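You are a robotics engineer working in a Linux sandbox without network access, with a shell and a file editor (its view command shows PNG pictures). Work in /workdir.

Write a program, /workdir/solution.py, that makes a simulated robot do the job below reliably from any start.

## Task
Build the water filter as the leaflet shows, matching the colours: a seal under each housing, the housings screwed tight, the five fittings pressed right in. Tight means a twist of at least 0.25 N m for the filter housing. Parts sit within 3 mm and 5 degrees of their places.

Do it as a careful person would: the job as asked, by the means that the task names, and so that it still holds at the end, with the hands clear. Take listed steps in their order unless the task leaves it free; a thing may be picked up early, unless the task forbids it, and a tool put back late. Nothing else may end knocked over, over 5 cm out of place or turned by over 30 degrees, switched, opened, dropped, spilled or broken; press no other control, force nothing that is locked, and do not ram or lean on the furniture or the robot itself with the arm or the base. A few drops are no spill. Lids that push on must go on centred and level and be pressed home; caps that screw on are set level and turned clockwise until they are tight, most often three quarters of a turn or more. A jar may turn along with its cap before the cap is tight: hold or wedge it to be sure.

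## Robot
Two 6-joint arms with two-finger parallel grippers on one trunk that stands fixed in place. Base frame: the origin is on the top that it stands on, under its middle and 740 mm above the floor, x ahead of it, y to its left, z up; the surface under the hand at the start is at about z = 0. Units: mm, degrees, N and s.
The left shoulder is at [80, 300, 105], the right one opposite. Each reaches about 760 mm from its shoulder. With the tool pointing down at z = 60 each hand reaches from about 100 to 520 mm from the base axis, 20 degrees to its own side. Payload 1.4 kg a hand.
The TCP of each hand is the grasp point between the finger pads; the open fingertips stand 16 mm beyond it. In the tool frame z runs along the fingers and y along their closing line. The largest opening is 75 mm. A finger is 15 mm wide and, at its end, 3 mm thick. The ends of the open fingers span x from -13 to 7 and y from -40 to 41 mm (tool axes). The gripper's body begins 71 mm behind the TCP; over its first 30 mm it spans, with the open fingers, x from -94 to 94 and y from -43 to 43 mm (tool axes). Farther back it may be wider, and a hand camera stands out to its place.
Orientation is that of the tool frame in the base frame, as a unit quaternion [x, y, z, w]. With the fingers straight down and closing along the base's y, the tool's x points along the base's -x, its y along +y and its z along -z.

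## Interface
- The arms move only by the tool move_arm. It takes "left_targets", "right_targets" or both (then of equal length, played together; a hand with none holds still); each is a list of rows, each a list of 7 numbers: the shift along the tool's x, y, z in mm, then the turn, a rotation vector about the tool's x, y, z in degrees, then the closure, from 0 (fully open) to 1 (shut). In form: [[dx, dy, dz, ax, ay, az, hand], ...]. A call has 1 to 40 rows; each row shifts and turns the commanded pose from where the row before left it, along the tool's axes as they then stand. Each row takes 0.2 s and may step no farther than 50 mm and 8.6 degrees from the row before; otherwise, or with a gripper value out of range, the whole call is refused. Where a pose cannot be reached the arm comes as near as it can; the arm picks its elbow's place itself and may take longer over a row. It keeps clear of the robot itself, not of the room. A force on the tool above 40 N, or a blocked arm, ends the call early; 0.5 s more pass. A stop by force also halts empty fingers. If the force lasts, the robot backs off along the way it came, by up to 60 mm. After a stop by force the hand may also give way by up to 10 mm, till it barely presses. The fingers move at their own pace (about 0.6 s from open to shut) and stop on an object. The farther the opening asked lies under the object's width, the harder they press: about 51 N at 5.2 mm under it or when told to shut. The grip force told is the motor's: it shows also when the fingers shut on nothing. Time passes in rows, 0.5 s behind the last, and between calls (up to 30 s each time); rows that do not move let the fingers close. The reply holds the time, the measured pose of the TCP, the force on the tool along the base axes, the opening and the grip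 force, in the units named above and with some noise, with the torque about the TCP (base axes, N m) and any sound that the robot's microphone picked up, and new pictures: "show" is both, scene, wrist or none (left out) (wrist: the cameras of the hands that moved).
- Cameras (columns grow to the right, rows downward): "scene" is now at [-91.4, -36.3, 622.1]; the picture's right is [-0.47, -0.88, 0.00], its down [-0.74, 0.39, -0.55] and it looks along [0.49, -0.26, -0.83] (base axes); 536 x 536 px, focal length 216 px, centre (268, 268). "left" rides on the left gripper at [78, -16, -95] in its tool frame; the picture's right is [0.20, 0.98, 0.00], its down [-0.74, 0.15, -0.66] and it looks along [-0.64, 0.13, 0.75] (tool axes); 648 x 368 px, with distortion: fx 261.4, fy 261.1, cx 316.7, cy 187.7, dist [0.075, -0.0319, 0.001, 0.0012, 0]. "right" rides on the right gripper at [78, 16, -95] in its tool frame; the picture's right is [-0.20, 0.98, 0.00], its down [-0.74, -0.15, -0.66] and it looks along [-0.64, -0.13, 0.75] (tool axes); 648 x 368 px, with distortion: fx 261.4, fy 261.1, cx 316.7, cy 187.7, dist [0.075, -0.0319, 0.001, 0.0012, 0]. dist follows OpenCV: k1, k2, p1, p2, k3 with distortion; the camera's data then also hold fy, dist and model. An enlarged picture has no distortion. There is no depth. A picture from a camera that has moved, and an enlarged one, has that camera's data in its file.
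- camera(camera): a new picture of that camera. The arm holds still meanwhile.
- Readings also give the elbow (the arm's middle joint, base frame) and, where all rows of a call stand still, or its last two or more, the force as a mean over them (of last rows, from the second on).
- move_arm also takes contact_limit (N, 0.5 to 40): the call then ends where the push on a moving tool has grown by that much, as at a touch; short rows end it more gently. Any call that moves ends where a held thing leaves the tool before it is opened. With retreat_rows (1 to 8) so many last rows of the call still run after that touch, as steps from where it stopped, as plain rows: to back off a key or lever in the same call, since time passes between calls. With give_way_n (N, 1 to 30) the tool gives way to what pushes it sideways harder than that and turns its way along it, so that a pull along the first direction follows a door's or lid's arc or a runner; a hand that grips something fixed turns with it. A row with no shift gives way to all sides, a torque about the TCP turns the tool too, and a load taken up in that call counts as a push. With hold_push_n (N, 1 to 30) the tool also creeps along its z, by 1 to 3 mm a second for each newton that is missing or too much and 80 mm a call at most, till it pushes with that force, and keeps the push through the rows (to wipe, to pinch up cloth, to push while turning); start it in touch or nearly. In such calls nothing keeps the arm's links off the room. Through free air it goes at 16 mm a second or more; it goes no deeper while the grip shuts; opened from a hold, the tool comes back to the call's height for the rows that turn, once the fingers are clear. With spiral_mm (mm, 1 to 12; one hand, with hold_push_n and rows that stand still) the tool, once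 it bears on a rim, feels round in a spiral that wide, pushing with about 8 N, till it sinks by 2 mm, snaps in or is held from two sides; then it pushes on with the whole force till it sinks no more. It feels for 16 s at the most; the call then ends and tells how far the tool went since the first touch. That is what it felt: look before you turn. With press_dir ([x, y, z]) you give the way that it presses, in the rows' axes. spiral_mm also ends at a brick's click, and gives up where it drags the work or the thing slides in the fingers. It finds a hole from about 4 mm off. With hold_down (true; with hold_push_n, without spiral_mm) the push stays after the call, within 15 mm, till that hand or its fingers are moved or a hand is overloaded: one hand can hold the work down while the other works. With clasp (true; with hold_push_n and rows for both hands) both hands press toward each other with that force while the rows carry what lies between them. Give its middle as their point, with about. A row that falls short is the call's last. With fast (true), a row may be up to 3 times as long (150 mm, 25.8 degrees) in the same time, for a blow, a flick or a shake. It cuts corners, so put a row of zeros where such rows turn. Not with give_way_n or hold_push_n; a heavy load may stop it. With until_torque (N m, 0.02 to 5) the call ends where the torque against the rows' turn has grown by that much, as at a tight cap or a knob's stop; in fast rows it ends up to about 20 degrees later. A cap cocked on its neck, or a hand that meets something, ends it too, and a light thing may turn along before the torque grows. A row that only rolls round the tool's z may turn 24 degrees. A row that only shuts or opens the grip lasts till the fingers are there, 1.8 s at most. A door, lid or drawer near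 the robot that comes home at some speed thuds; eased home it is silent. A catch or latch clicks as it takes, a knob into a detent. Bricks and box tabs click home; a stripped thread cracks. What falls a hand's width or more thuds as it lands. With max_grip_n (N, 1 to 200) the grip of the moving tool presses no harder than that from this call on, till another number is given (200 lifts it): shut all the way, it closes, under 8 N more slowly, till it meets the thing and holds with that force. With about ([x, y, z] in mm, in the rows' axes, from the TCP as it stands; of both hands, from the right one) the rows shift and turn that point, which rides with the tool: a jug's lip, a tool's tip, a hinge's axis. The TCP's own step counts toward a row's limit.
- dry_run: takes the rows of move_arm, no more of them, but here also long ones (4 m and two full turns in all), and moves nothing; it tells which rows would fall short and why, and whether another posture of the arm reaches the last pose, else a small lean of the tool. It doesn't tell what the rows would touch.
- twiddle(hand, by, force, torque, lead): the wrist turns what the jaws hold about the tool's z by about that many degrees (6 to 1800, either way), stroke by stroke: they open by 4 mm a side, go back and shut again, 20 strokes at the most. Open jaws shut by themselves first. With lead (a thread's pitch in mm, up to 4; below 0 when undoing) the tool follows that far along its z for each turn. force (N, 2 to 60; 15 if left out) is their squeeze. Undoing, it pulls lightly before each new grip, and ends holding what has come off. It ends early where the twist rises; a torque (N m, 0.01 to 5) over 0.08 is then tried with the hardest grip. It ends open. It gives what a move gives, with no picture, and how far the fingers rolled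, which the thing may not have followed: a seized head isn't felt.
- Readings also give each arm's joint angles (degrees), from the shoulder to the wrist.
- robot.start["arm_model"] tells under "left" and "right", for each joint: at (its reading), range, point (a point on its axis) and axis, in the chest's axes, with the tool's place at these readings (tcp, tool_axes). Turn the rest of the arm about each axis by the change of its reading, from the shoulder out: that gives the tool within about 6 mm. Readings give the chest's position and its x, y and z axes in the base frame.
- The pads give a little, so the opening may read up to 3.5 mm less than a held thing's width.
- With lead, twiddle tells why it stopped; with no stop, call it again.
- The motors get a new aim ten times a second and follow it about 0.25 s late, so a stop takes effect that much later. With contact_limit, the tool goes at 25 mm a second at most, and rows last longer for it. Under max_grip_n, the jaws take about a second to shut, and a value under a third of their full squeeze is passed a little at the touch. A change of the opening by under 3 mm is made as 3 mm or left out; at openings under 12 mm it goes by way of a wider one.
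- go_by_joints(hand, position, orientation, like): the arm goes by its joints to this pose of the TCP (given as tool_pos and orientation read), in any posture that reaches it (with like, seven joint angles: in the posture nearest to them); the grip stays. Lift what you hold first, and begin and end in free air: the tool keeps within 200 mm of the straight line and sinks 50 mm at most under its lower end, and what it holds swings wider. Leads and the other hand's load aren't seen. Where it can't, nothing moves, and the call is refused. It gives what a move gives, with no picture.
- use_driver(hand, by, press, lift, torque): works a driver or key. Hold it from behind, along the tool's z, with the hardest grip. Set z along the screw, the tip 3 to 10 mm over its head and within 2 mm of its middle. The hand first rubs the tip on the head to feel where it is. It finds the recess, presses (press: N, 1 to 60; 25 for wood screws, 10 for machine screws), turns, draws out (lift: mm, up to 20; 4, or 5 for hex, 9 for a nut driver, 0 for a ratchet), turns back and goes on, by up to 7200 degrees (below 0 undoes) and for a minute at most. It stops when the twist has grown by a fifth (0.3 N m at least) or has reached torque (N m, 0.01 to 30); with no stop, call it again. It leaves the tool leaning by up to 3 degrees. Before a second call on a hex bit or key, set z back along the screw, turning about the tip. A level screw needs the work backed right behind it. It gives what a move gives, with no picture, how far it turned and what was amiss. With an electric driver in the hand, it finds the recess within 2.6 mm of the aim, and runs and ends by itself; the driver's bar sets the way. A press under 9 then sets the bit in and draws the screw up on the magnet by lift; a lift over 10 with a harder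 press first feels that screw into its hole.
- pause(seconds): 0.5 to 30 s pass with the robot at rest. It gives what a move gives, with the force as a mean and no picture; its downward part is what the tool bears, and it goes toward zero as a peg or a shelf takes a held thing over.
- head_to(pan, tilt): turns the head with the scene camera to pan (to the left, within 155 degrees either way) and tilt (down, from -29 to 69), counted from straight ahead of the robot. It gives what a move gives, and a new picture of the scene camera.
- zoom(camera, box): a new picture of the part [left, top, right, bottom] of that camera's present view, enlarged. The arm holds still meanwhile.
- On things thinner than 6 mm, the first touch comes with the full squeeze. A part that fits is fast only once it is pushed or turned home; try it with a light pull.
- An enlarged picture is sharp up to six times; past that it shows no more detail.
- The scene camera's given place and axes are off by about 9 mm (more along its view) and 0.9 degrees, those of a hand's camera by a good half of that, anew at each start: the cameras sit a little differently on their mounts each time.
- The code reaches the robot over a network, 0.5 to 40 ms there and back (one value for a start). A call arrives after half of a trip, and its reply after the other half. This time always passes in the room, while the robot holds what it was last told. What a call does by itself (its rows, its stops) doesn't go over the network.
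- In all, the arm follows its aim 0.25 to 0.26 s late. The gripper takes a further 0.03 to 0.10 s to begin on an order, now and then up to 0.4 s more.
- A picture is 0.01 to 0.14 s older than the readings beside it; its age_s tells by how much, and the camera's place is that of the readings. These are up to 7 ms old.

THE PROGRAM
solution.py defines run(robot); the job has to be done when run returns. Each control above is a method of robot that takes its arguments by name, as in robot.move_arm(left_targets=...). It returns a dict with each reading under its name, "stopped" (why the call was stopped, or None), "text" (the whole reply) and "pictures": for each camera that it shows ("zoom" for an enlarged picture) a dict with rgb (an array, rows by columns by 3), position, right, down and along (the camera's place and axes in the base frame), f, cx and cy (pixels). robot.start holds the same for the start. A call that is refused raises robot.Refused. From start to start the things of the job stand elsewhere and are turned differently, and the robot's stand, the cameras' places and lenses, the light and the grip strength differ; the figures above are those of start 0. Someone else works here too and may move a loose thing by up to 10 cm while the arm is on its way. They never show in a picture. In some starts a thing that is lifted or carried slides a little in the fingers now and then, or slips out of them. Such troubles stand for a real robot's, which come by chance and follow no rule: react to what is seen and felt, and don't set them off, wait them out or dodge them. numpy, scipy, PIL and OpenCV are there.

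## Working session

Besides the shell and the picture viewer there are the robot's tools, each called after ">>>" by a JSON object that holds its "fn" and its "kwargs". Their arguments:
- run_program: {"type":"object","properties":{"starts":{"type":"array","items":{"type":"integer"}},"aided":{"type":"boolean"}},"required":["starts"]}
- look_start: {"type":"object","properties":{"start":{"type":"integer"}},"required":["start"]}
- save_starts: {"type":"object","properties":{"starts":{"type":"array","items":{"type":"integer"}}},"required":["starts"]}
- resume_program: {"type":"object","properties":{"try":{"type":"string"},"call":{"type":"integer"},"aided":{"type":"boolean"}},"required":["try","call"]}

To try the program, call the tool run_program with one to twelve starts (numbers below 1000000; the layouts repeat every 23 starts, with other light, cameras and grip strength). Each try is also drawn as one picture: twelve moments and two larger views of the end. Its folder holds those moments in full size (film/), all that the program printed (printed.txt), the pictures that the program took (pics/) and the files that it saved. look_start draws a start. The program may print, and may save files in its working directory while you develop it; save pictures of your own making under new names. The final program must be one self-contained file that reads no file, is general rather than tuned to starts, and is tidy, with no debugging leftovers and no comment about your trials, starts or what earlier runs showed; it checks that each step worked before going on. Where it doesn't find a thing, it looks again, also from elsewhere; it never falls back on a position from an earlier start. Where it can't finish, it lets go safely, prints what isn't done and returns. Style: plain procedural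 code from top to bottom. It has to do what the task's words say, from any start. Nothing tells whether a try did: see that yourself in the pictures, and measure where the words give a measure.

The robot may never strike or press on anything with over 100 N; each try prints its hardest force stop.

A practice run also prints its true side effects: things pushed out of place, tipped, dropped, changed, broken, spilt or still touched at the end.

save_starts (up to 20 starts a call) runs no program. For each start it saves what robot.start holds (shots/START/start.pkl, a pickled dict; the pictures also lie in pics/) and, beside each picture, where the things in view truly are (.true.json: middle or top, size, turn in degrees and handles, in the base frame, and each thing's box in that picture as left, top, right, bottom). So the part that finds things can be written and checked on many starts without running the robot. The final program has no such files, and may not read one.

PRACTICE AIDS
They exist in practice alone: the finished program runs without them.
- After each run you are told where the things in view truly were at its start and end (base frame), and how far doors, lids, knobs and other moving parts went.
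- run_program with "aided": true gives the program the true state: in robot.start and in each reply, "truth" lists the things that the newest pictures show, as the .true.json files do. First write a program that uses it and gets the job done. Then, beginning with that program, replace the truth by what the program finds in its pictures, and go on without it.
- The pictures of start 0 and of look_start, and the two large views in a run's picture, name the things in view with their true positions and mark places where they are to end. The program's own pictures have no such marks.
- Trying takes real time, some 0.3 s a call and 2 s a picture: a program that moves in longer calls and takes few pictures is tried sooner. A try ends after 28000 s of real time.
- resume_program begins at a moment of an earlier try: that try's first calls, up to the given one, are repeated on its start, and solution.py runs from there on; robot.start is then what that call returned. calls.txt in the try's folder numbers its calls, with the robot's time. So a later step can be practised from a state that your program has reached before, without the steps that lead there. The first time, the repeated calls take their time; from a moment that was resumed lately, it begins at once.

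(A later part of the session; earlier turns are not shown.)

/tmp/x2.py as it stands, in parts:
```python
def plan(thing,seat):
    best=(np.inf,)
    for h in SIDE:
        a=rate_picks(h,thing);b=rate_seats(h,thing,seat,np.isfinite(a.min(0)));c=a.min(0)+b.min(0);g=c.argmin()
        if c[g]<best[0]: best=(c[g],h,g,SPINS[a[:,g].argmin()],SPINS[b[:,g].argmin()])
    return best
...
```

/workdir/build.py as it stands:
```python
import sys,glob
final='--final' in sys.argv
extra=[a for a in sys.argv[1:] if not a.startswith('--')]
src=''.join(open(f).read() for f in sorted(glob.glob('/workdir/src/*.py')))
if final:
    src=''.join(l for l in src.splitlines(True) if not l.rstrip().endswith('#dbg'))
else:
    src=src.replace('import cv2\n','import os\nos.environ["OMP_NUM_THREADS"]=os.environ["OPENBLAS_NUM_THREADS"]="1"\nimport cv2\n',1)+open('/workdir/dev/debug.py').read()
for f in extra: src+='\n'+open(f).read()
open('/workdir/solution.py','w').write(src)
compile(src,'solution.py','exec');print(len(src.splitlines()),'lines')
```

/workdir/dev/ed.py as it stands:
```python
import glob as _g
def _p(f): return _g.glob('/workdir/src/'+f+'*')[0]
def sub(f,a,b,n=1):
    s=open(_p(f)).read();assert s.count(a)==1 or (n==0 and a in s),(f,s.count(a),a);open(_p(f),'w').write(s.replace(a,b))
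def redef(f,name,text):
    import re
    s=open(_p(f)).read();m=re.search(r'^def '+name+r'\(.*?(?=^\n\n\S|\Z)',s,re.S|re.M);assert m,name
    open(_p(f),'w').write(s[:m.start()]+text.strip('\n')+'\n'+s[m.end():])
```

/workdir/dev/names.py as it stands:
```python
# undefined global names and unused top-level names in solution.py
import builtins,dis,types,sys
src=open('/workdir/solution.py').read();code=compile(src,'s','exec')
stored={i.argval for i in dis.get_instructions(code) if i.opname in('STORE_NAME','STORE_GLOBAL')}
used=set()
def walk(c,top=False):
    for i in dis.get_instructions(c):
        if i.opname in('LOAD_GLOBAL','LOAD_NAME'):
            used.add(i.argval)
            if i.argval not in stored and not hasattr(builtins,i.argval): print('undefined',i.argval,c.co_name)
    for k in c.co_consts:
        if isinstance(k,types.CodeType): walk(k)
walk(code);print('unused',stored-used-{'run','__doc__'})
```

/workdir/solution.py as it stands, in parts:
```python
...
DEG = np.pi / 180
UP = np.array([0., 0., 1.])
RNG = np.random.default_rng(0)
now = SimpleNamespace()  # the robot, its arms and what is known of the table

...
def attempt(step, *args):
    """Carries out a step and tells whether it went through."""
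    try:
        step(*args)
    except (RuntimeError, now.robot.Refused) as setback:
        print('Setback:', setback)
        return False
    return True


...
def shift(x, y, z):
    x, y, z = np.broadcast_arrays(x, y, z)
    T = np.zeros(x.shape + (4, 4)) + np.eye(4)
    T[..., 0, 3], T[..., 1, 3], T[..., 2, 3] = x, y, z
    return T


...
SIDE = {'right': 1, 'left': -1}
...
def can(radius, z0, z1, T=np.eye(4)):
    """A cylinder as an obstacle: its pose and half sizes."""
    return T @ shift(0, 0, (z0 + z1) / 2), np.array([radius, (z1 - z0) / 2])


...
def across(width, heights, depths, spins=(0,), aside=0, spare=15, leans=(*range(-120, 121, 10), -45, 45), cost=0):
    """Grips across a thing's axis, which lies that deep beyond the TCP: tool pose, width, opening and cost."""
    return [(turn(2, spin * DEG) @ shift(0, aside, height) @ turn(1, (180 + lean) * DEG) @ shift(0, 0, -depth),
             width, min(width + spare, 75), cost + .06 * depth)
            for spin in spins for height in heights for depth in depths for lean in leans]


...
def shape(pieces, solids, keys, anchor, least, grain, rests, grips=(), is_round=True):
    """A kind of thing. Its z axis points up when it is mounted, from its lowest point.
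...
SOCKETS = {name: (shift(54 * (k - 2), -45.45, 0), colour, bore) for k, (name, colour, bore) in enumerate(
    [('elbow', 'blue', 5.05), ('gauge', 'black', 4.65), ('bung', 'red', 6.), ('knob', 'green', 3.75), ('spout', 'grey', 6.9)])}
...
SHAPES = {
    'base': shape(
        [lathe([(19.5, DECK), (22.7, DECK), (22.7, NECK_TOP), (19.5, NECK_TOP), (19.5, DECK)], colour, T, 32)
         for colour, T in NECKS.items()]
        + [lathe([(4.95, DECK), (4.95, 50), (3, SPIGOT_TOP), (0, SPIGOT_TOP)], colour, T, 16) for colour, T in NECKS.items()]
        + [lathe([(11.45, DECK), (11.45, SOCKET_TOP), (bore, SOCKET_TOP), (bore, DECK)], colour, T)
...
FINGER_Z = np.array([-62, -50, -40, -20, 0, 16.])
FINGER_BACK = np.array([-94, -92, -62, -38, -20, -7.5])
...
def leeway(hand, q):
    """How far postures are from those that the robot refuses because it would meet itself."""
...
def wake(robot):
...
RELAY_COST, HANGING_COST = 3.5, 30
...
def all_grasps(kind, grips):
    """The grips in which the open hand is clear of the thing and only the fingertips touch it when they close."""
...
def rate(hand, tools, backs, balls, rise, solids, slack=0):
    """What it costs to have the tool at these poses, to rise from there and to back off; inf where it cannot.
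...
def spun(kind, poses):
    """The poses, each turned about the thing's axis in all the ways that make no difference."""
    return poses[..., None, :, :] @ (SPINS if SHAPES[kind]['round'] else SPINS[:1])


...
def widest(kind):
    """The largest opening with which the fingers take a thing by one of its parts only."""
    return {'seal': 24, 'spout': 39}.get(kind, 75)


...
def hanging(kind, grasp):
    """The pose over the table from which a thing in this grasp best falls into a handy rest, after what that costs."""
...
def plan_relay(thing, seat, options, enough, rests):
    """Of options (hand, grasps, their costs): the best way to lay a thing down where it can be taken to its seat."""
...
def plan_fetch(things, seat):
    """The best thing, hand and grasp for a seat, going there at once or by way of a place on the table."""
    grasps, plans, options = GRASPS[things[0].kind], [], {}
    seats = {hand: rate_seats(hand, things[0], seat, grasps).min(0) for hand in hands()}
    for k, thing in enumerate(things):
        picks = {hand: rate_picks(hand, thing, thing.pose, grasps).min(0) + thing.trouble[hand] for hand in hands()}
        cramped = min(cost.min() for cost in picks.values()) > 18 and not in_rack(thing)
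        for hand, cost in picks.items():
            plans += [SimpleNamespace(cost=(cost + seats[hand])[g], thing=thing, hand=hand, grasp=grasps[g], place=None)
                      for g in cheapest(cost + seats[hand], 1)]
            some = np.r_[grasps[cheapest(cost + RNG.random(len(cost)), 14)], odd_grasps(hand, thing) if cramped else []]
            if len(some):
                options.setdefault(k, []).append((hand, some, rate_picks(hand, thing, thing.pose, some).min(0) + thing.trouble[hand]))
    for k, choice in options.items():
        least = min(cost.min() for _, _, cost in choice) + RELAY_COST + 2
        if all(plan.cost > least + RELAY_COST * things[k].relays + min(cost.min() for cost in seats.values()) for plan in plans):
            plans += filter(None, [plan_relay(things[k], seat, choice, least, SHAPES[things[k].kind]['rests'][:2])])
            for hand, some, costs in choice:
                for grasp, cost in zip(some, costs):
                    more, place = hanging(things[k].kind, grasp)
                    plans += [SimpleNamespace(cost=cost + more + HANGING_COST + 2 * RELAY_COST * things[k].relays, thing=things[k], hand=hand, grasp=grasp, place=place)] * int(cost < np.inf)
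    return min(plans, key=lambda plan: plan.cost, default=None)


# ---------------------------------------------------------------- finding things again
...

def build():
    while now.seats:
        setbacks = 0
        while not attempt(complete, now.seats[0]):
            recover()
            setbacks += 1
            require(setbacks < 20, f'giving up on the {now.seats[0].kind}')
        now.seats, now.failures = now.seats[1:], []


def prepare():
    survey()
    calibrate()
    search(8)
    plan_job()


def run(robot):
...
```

```bash
cd /workdir && cat dev/debug.py; awk 'length>140' solution.py | wc -l; awk '{ if (length>m) m=length } END {print m}' solution.py
```

```text
import pickle, time, traceback, zlib
cv2.setNumThreads(1)
np.set_printoptions(precision=1, suppress=True, linewidth=200)


def angle_between(a, b):
    return np.arccos(np.clip((a * b).sum(-1), -1, 1))


def state():
    d = {k: v for k, v in vars(now).items() if k not in ('robot', 'log', 'notes')}
    if 'scene' in d:
        d['scene'] = {k: v for k, v in d['scene'].items() if k not in ('image', 'screens', 'known')}
    return zlib.compress(pickle.dumps(d), 1)


def checkpoint(name=''):
    n = len(now.log)
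    open(f'state_{n}.pkl', 'wb').write(state())
    print('==', n, name, 'cpu %.0f' % time.process_time(), 't %.0f' % max([l[2].get('time_s', 0) for l in now.log if l] + [0]), flush=True)


def dump():
    pickle.dump((now.log, now.notes), open('log.pkl', 'wb'))


def restore(robot, path):
    vars(now).update(pickle.loads(zlib.decompress(open(path, 'rb').read())))
    now.robot, now.notes = robot, []
    vars(now).setdefault('stale', False), vars(now).setdefault('tints', {}), vars(now).setdefault('failures', []), vars(now).setdefault('goal', ('right', np.eye(4)))
    [vars(t).setdefault('doubtful', t.kind == 'housing' and not t.seat and t.pose is not None) for t in now.things], [vars(a).setdefault('width', a.opening) for a in now.arms.values()]
    for seat in now.seats:
        vars(seat).update(vars(seat_for(seat.kind, seat.colour)), **{k: v for k, v in vars(seat).items() if k in ('thing', 'snapped', 'turned', 'hand', 'sits', 'tight')})
    now.log = [None] * int(path.split('_')[-1][:-4])
    take_readings(robot.start)


def quietly(job):
    """Sends the debug prints to trace.txt and shows only the setbacks."""
    import sys
    out, sys.stdout = sys.stdout, open('trace.txt', 'w', buffering=1)
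    try:
        job()
    except BaseException:
        print('CRASH', ' | '.join(l.strip() for l in traceback.format_exc().splitlines() if not set(l) <= set(' ~^'))[-600:])
    finally:
        sys.stdout = out
        dump()
        lines = [l for l in open('trace.txt') if l.startswith(('Setback', 'Not done', 'CRASH'))]
        print(''.join([l[9:] for l in lines if l.startswith('Setback')][:6] + [l for l in lines if l.startswith('Not')][:1] + [l for l in lines if l.startswith('CRASH')]), 'calls', len(now.log), 'cpu %.0f' % time.process_time())


if 'run' in globals():
    real_run = run

    def run(robot):
        quietly(lambda: real_run(robot))
6
190
```

```bash
cd /workdir && awk 'length>135 {print FILENAME": "length": "$0}' src/*.py | grep -v '#dbg$'
```

```text
src/b_shapes.py: 139:         [lathe([(26.3 + 2.5 * np.sin(a), 2.5 - 2.6 * np.cos(a)) for a in np.arange(.5, 9) * np.pi / 4], 'red', sides=32)], [can(29, 0, 5)],
src/b_shapes.py: 142:         + [grip for height in (56, 72) for grip in across(9.4, (height,), (3,), range(0, 360, 15), 0, 26, range(-90, 91, 15), height / 6 - 9)]
src/c_vision.py: 137:     """The table's colour in a picture, sought near that of the camera's earlier pictures; each adds its own, from where the table is."""
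src/e_paths.py: 141:     return np.c_[gap[:, tips].min(1), np.minimum(gap[:, ~tips].min(1), 1.5 * leeway(hand, q) - 2), (centres[..., 2] - radii)[:, keep].min(1)]
src/g_survey.py: 136:     thing = SimpleNamespace(kind=kind, pose=T, seat=None, doubtful=kind == 'housing', error=0, relays=0, trouble=dict.fromkeys(SIDE, 0))
src/i_grasps.py: 136:             found.append(SimpleNamespace(tool=G, width=width, opening=opening, cost=cost + .5 * bool(found), back=far * way, odd=False))
src/i_grasps.py: 137:         cost[..., some] = rate(hand, tools.reshape(-1, 4, 4), backs.reshape(-1, 3), balls, rise, solids, slack).reshape(tools.shape[:-2])
src/i_grasps.py: 136:     """What it costs that a camera at this pose from a held thing misses the seat under it, cannot tell how it tilts or is too close."""
src/i_grasps.py: 143:     inside = (x < 7 + margin) & (x > np.interp(z, FINGER_Z, FINGER_BACK) - margin) & (z < 16 + 1.5 * margin) & (abs(y) < widest(kind) / 2 + 10)
src/i_grasps.py: 138:     cost = ((askew / (25 * DEG)) ** 2 + 6 * (np.arange(len(askew)) > 1)[:, None]).min(0) + (drop / 10) ** 2 + 2 * (roll ** 2 + pitch ** 2)
src/i_grasps.py: 142:             total = cost[ok] + onward[:, None, None] + way + RELAY_COST * (1 + thing.relays) + 3 * (thing.kind in SOCKETS and rest[2, 2] > .9)
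src/i_grasps.py: 140:                 best = SimpleNamespace(cost=total.min(), thing=thing, hand=hand, grasp=held[g], place=spun(thing.kind, places[ok[k]])[spin])
src/i_grasps.py: 190:                     plans += [SimpleNamespace(cost=cost + more + HANGING_COST + 2 * RELAY_COST * things[k].relays, thing=things[k], hand=hand, grasp=grasp, place=place)] * int(cost < np.inf)
src/k_handling.py: 137:     """Brings the open hand in front of the thing and looks at it from there; gives the tool's pose for the grip, if that still suits."""
src/l_mounting.py: 137:     all_grasps('spout', [(shift(0, -36, 0) @ G, *rest) for G, *rest in across(9.4, (131,), (2,), (90, 270), 0, 24, range(-60, 61, 10))]),
src/l_mounting.py: 141:         heights, push = {'seal': ((28, 15, 21.5, 13, 1.6), 0), 'housing': ((104, 15, 13.2, 10, 1.6), 4)}.get(kind, ((32, 23, 12, 0, 2.4), 2))
```

```bash
cd /workdir && cat > /tmp/e.py <<'E'
exec(open('/workdir/dev/ed.py').read())
sub('a',"    except (RuntimeError, now.robot.Refused) as setback:","    except (RuntimeError, ValueError, now.robot.Refused) as setback:")
sub('a',"RNG = np.random.default_rng(0)\n","RNG = np.random.default_rng(0)\n")
sub('b',"""'red', sides=32)], [can(29, 0, 5)],
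        'red', (0, 0, 5)""","""'red', sides=32)],
        [can(29, 0, 5)], 'red', (0, 0, 5)""")
sub('b',"""        + [grip for height in (56, 72) for grip in across(9.4, (height,), (3,), range(0, 360, 15), 0, 26, range(-90, 91, 15), height / 6 - 9)]
""","""        + [grip for height in (56, 72)
           for grip in across(9.4, (height,), (3,), range(0, 360, 15), 0, 26, range(-90, 91, 15), height / 6 - 9)]
""")
sub('c',"sought near that of the camera's earlier pictures; each adds its own, from where the table is.","sought near that of the camera's earlier pictures, to which it adds its own.")
sub('e',"""    return np.c_[gap[:, tips].min(1), np.minimum(gap[:, ~tips].min(1), 1.5 * leeway(hand, q) - 2), (centres[..., 2] - radii)[:, keep].min(1)]
""","""    elsewhere = np.minimum(gap[:, ~tips].min(1), 1.5 * leeway(hand, q) - 2)
    return np.c_[gap[:, tips].min(1), elsewhere, (centres[..., 2] - radii)[:, keep].min(1)]
""")
sub('g',"error=0, relays=0, trouble=dict.fromkeys(SIDE, 0))","error=0, relays=0,\n                            trouble=dict.fromkeys(SIDE, 0))")
sub('i',"cost=cost + .5 * bool(found), back=far * way, odd=False))","cost=cost + .5 * bool(found),\n                                         back=far * way, odd=False))")
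sub('i',"""        cost[..., some] = rate(hand, tools.reshape(-1, 4, 4), backs.reshape(-1, 3), balls, rise, solids, slack).reshape(tools.shape[:-2])
""","""        rated = rate(hand, tools.reshape(-1, 4, 4), backs.reshape(-1, 3), balls, rise, solids, slack)
        cost[..., some] = rated.reshape(tools.shape[:-2])
""")
sub('i',"misses the seat under it, cannot tell how it tilts or is too close.","misses the seat, cannot tell the tilt or is too close.")
sub('i',"""    inside = (x < 7 + margin) & (x > np.interp(z, FINGER_Z, FINGER_BACK) - margin) & (z < 16 + 1.5 * margin) & (abs(y) < widest(kind) / 2 + 10)
""","""    inside = ((x < 7 + margin) & (x > np.interp(z, FINGER_Z, FINGER_BACK) - margin) & (z < 16 + 1.5 * margin)
              & (abs(y) < widest(kind) / 2 + 10))
""")
sub('i',"""    cost = ((askew / (25 * DEG)) ** 2 + 6 * (np.arange(len(askew)) > 1)[:, None]).min(0) + (drop / 10) ** 2 + 2 * (roll ** 2 + pitch ** 2)
""","""    unhandy = ((askew / (25 * DEG)) ** 2 + 6 * (np.arange(len(askew)) > 1)[:, None]).min(0)
    cost = unhandy + (drop / 10) ** 2 + 2 * (roll ** 2 + pitch ** 2)
""")
sub('i',"""            total = cost[ok] + onward[:, None, None] + way + RELAY_COST * (1 + thing.relays) + 3 * (thing.kind in SOCKETS and rest[2, 2] > .9)
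""","""            wobbly = thing.kind in SOCKETS and rest[2, 2] > .9
            total = cost[ok] + onward[:, None, None] + way + RELAY_COST * (1 + thing.relays) + 3 * wobbly
""")
sub('i',"""                best = SimpleNamespace(cost=total.min(), thing=thing, hand=hand, grasp=held[g], place=spun(thing.kind, places[ok[k]])[spin])
""","""                place = spun(thing.kind, places[ok[k]])[spin]
                best = SimpleNamespace(cost=total.min(), thing=thing, hand=hand, grasp=held[g], place=place)
""")
sub('i',"""    for k, choice in options.items():
        least = min(cost.min() for _, _, cost in choice) + RELAY_COST + 2
        if all(plan.cost > least + RELAY_COST * things[k].relays + min(cost.min() for cost in seats.values()) for plan in plans):
            plans += filter(None, [plan_relay(things[k], seat, choice, least, SHAPES[things[k].kind]['rests'][:2])])
            for hand, some, costs in choice:
                for grasp, cost in zip(some, costs):
                    more, place = hanging(things[k].kind, grasp)
                    plans += [SimpleNamespace(cost=cost + more + HANGING_COST + 2 * RELAY_COST * things[k].relays, thing=things[k], hand=hand, grasp=grasp, place=place)] * int(cost < np.inf)
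    return min(plans, key=lambda plan: plan.cost, default=None)
""","""    for k, choice in options.items():
        thing, least = things[k], min(cost.min() for _, _, cost in choice) + RELAY_COST + 2
        if all(plan.cost > least + RELAY_COST * thing.relays + min(cost.min() for cost in seats.values()) for plan in plans):
            plans += filter(None, [plan_relay(thing, seat, choice, least, SHAPES[thing.kind]['rests'][:2])])
            for hand, some, costs in choice:
                for grasp, cost in zip(some, costs + HANGING_COST + 2 * RELAY_COST * thing.relays):
                    more, place = hanging(thing.kind, grasp)
                    if cost < np.inf:
                        plans.append(SimpleNamespace(cost=cost + more, thing=thing, hand=hand, grasp=grasp, place=place))
    return min(plans, key=lambda plan: plan.cost, default=None)
""")
sub('k',"Brings the open hand in front of the thing and looks at it from there; gives the tool's pose for the grip, if that still suits.","Brings the open hand in front of the thing and looks at it; gives the tool's pose for the grip, if that still suits.")
sub('l',"""    all_grasps('spout', [(shift(0, -36, 0) @ G, *rest) for G, *rest in across(9.4, (131,), (2,), (90, 270), 0, 24, range(-60, 61, 10))]),
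""","""    all_grasps('spout', [(shift(0, -36, 0) @ G, *rest)
                         for G, *rest in across(9.4, (131,), (2,), (90, 270), 0, 24, range(-60, 61, 10))]),
""")
sub('l',"""        heights, push = {'seal': ((28, 15, 21.5, 13, 1.6), 0), 'housing': ((104, 15, 13.2, 10, 1.6), 4)}.get(kind, ((32, 23, 12, 0, 2.4), 2))
""","""        heights = {'seal': (28, 15, 21.5, 13, 1.6), 'housing': (104, 15, 13.2, 10, 1.6)}.get(kind, (32, 23, 12, 0, 2.4))
        push = {'seal': 0, 'housing': 4}.get(kind, 2)
""")
sub('z',"def run(robot):\n    wake(robot)\n","def run(robot):\n    cv2.setNumThreads(1)\n    wake(robot)\n")
sub('z',"def build():\n","def build():\n    \"\"\"Goes through the seats in their order, starting over at a seat after each setback.\"\"\"\n")
sub('z',"def prepare():\n","def prepare():\n    \"\"\"Finds the things and where the hands truly are, and lists the seats.\"\"\"\n")
E
python /tmp/e.py && python build.py --final && python dev/names.py && grep -n "#" solution.py | grep -v "^.*# ------" | cut -c1-190; tail -60 solution.py
```

```text
2447 lines
unused set()
16:now = SimpleNamespace()  # the robot, its arms and what is known of the table
164:# Colours as log(R/G), log(B/G) and a range of log brightness, all counted from the table's.
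617:# The finger along the tool's z: where its sloping edge lies and how thick it is.
633:BETWEEN = FINGER[(FINGER[:, 2] < -15) & (FINGER[:, 0] < -20)][::2] * [1, 0, 1, 1]  # where the fingers must not catch anything else
642:# The hand and the fixtures as the robot reckons them when it keeps them apart by itself: balls, and rods with their radii.
714:SWEEP = np.array([400, 400, 350, 250, 200, 130])  # how far the hand goes for each radian of a joint
716:# Ever less choosy ways: the clearance, how fast it is gained from the ends, the length of a leg and how far the legs stray.
853:FRICTION = np.radians([.3, .6, .5, .65, .45, .4])  # how far each joint stays behind its aim
854:STIFFNESS = np.array([80, 80, 80, 10, 10, 10.])  # N m for each radian
855:# How the true joints differ from their readings: offset, bending under load and play; then the camera's own error.
1068:SURE, CLEAR = .52, .58  # the scores at which a thing counts as found, and as found again
1411:TIGHTEST = np.array([-4, -2, -9, 3])  # the least gaps, and room at the joints, that are considered at all
1579:    play = RNG.uniform(-1, 1, (len(tools), 2)) * [4, 3]  # of the opening and of the hand's place across the thing
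1717:    if not loose and arm.opening > 3 and best_first(fits)[0][0] < .28:  # it may have swung right round between the pads
2096:TIGHT = .34  # N m of twist beyond that of free turning
2097:MISSES = np.mgrid[-5.6:5.7:.35, -5.6:5.7:.35, :1].reshape(3, -1).T  # where an opening may be, from where it appears to be
2101:TURNING['spout'] = np.r_[  # by its neck, else by its body; the upright pipe slips in the fingers
2105:PUSHING = dict(GRASPS, **{kind: np.r_[GRASPS[kind], [  # also with the shut fingertips on its top, leaning on their edge
2413:    now.seats += [seat for seat in fittings if not SHAPES[seat.kind]['round']]  # a last look at which way they point
        if size(arm.q - PARK) > .15:
            if arm.held:
                attempt(check_hold, hand)
            elif arm.closure == 1:
                attempt(grip, hand, min(arm.opening + 12, 75))
            attempt(withdraw, hand)


def complete(seat):
    """Does what is left to do at a seat."""
    if not seat.sits:
        mount(seat)
    if seat.kind == 'housing' and not seat.tight:
        tighten(seat)
    if seat.kind in SOCKETS and not seat.snapped:
        press(seat)
    if not SHAPES[seat.kind]['round']:
        align(seat)


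def plan_job():
    """The seats in the leaflet's order; of the necks, the one farthest from the arms comes first."""
    necks = sorted(NECKS, key=lambda colour: -min(size((now.base @ NECKS[colour])[:2, 3] - (60, y)) for y in (-300, 300)))
    fittings = [seat_for(kind, SOCKETS[kind][1]) for kind in ('bung', 'gauge', 'elbow', 'spout', 'knob')]
    now.seats = [seat_for(kind or colour, colour) for kind in ('seal', None, 'housing') for colour in necks] + fittings
    now.seats += [seat for seat in fittings if not SHAPES[seat.kind]['round']]  # a last look at which way they point


def build():
    """Goes through the seats in their order, starting over at a seat after each setback."""
    while now.seats:
        setbacks = 0
        while not attempt(complete, now.seats[0]):
            recover()
            setbacks += 1
            require(setbacks < 20, f'giving up on the {now.seats[0].kind}')
        now.seats, now.failures = now.seats[1:], []


def prepare():
    """Finds the things and where the hands truly are, and lists the seats."""
    survey()
    calibrate()
    search(8)
    plan_job()


def run(robot):
    cv2.setNumThreads(1)
    wake(robot)
    if attempt(prepare):
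        attempt(build)
        for seat in now.seats:
            print(f'Not done: the {seat.kind} at the {seat.colour} seat')
    else:
        print('Not done: nothing has been built')
    if holder():
        attempt(lay_down, holder(), now.seats[0])
    for hand in SIDE:
        attempt(park, hand)
```

```bash
cd /workdir && cat > /tmp/e.py <<'E'
exec(open('/workdir/dev/ed.py').read())
sub('z',"""        for seat in now.seats:
            print(f'Not done: the {seat.kind} at the {seat.colour} seat')
""","""        for name in dict.fromkeys(f'the {seat.kind} at the {seat.colour} seat' for seat in now.seats):
            print('Not done:', name)
""")
E
python /tmp/e.py && python build.py --final && python dev/names.py && rm -rf src_065 && cp -r src src_065 && cp solution.py final_065.py && grep -c "dbg\|now.log\|now.notes\|checkpoint" solution.py
```

```text
2447 lines
unused set()
0
```

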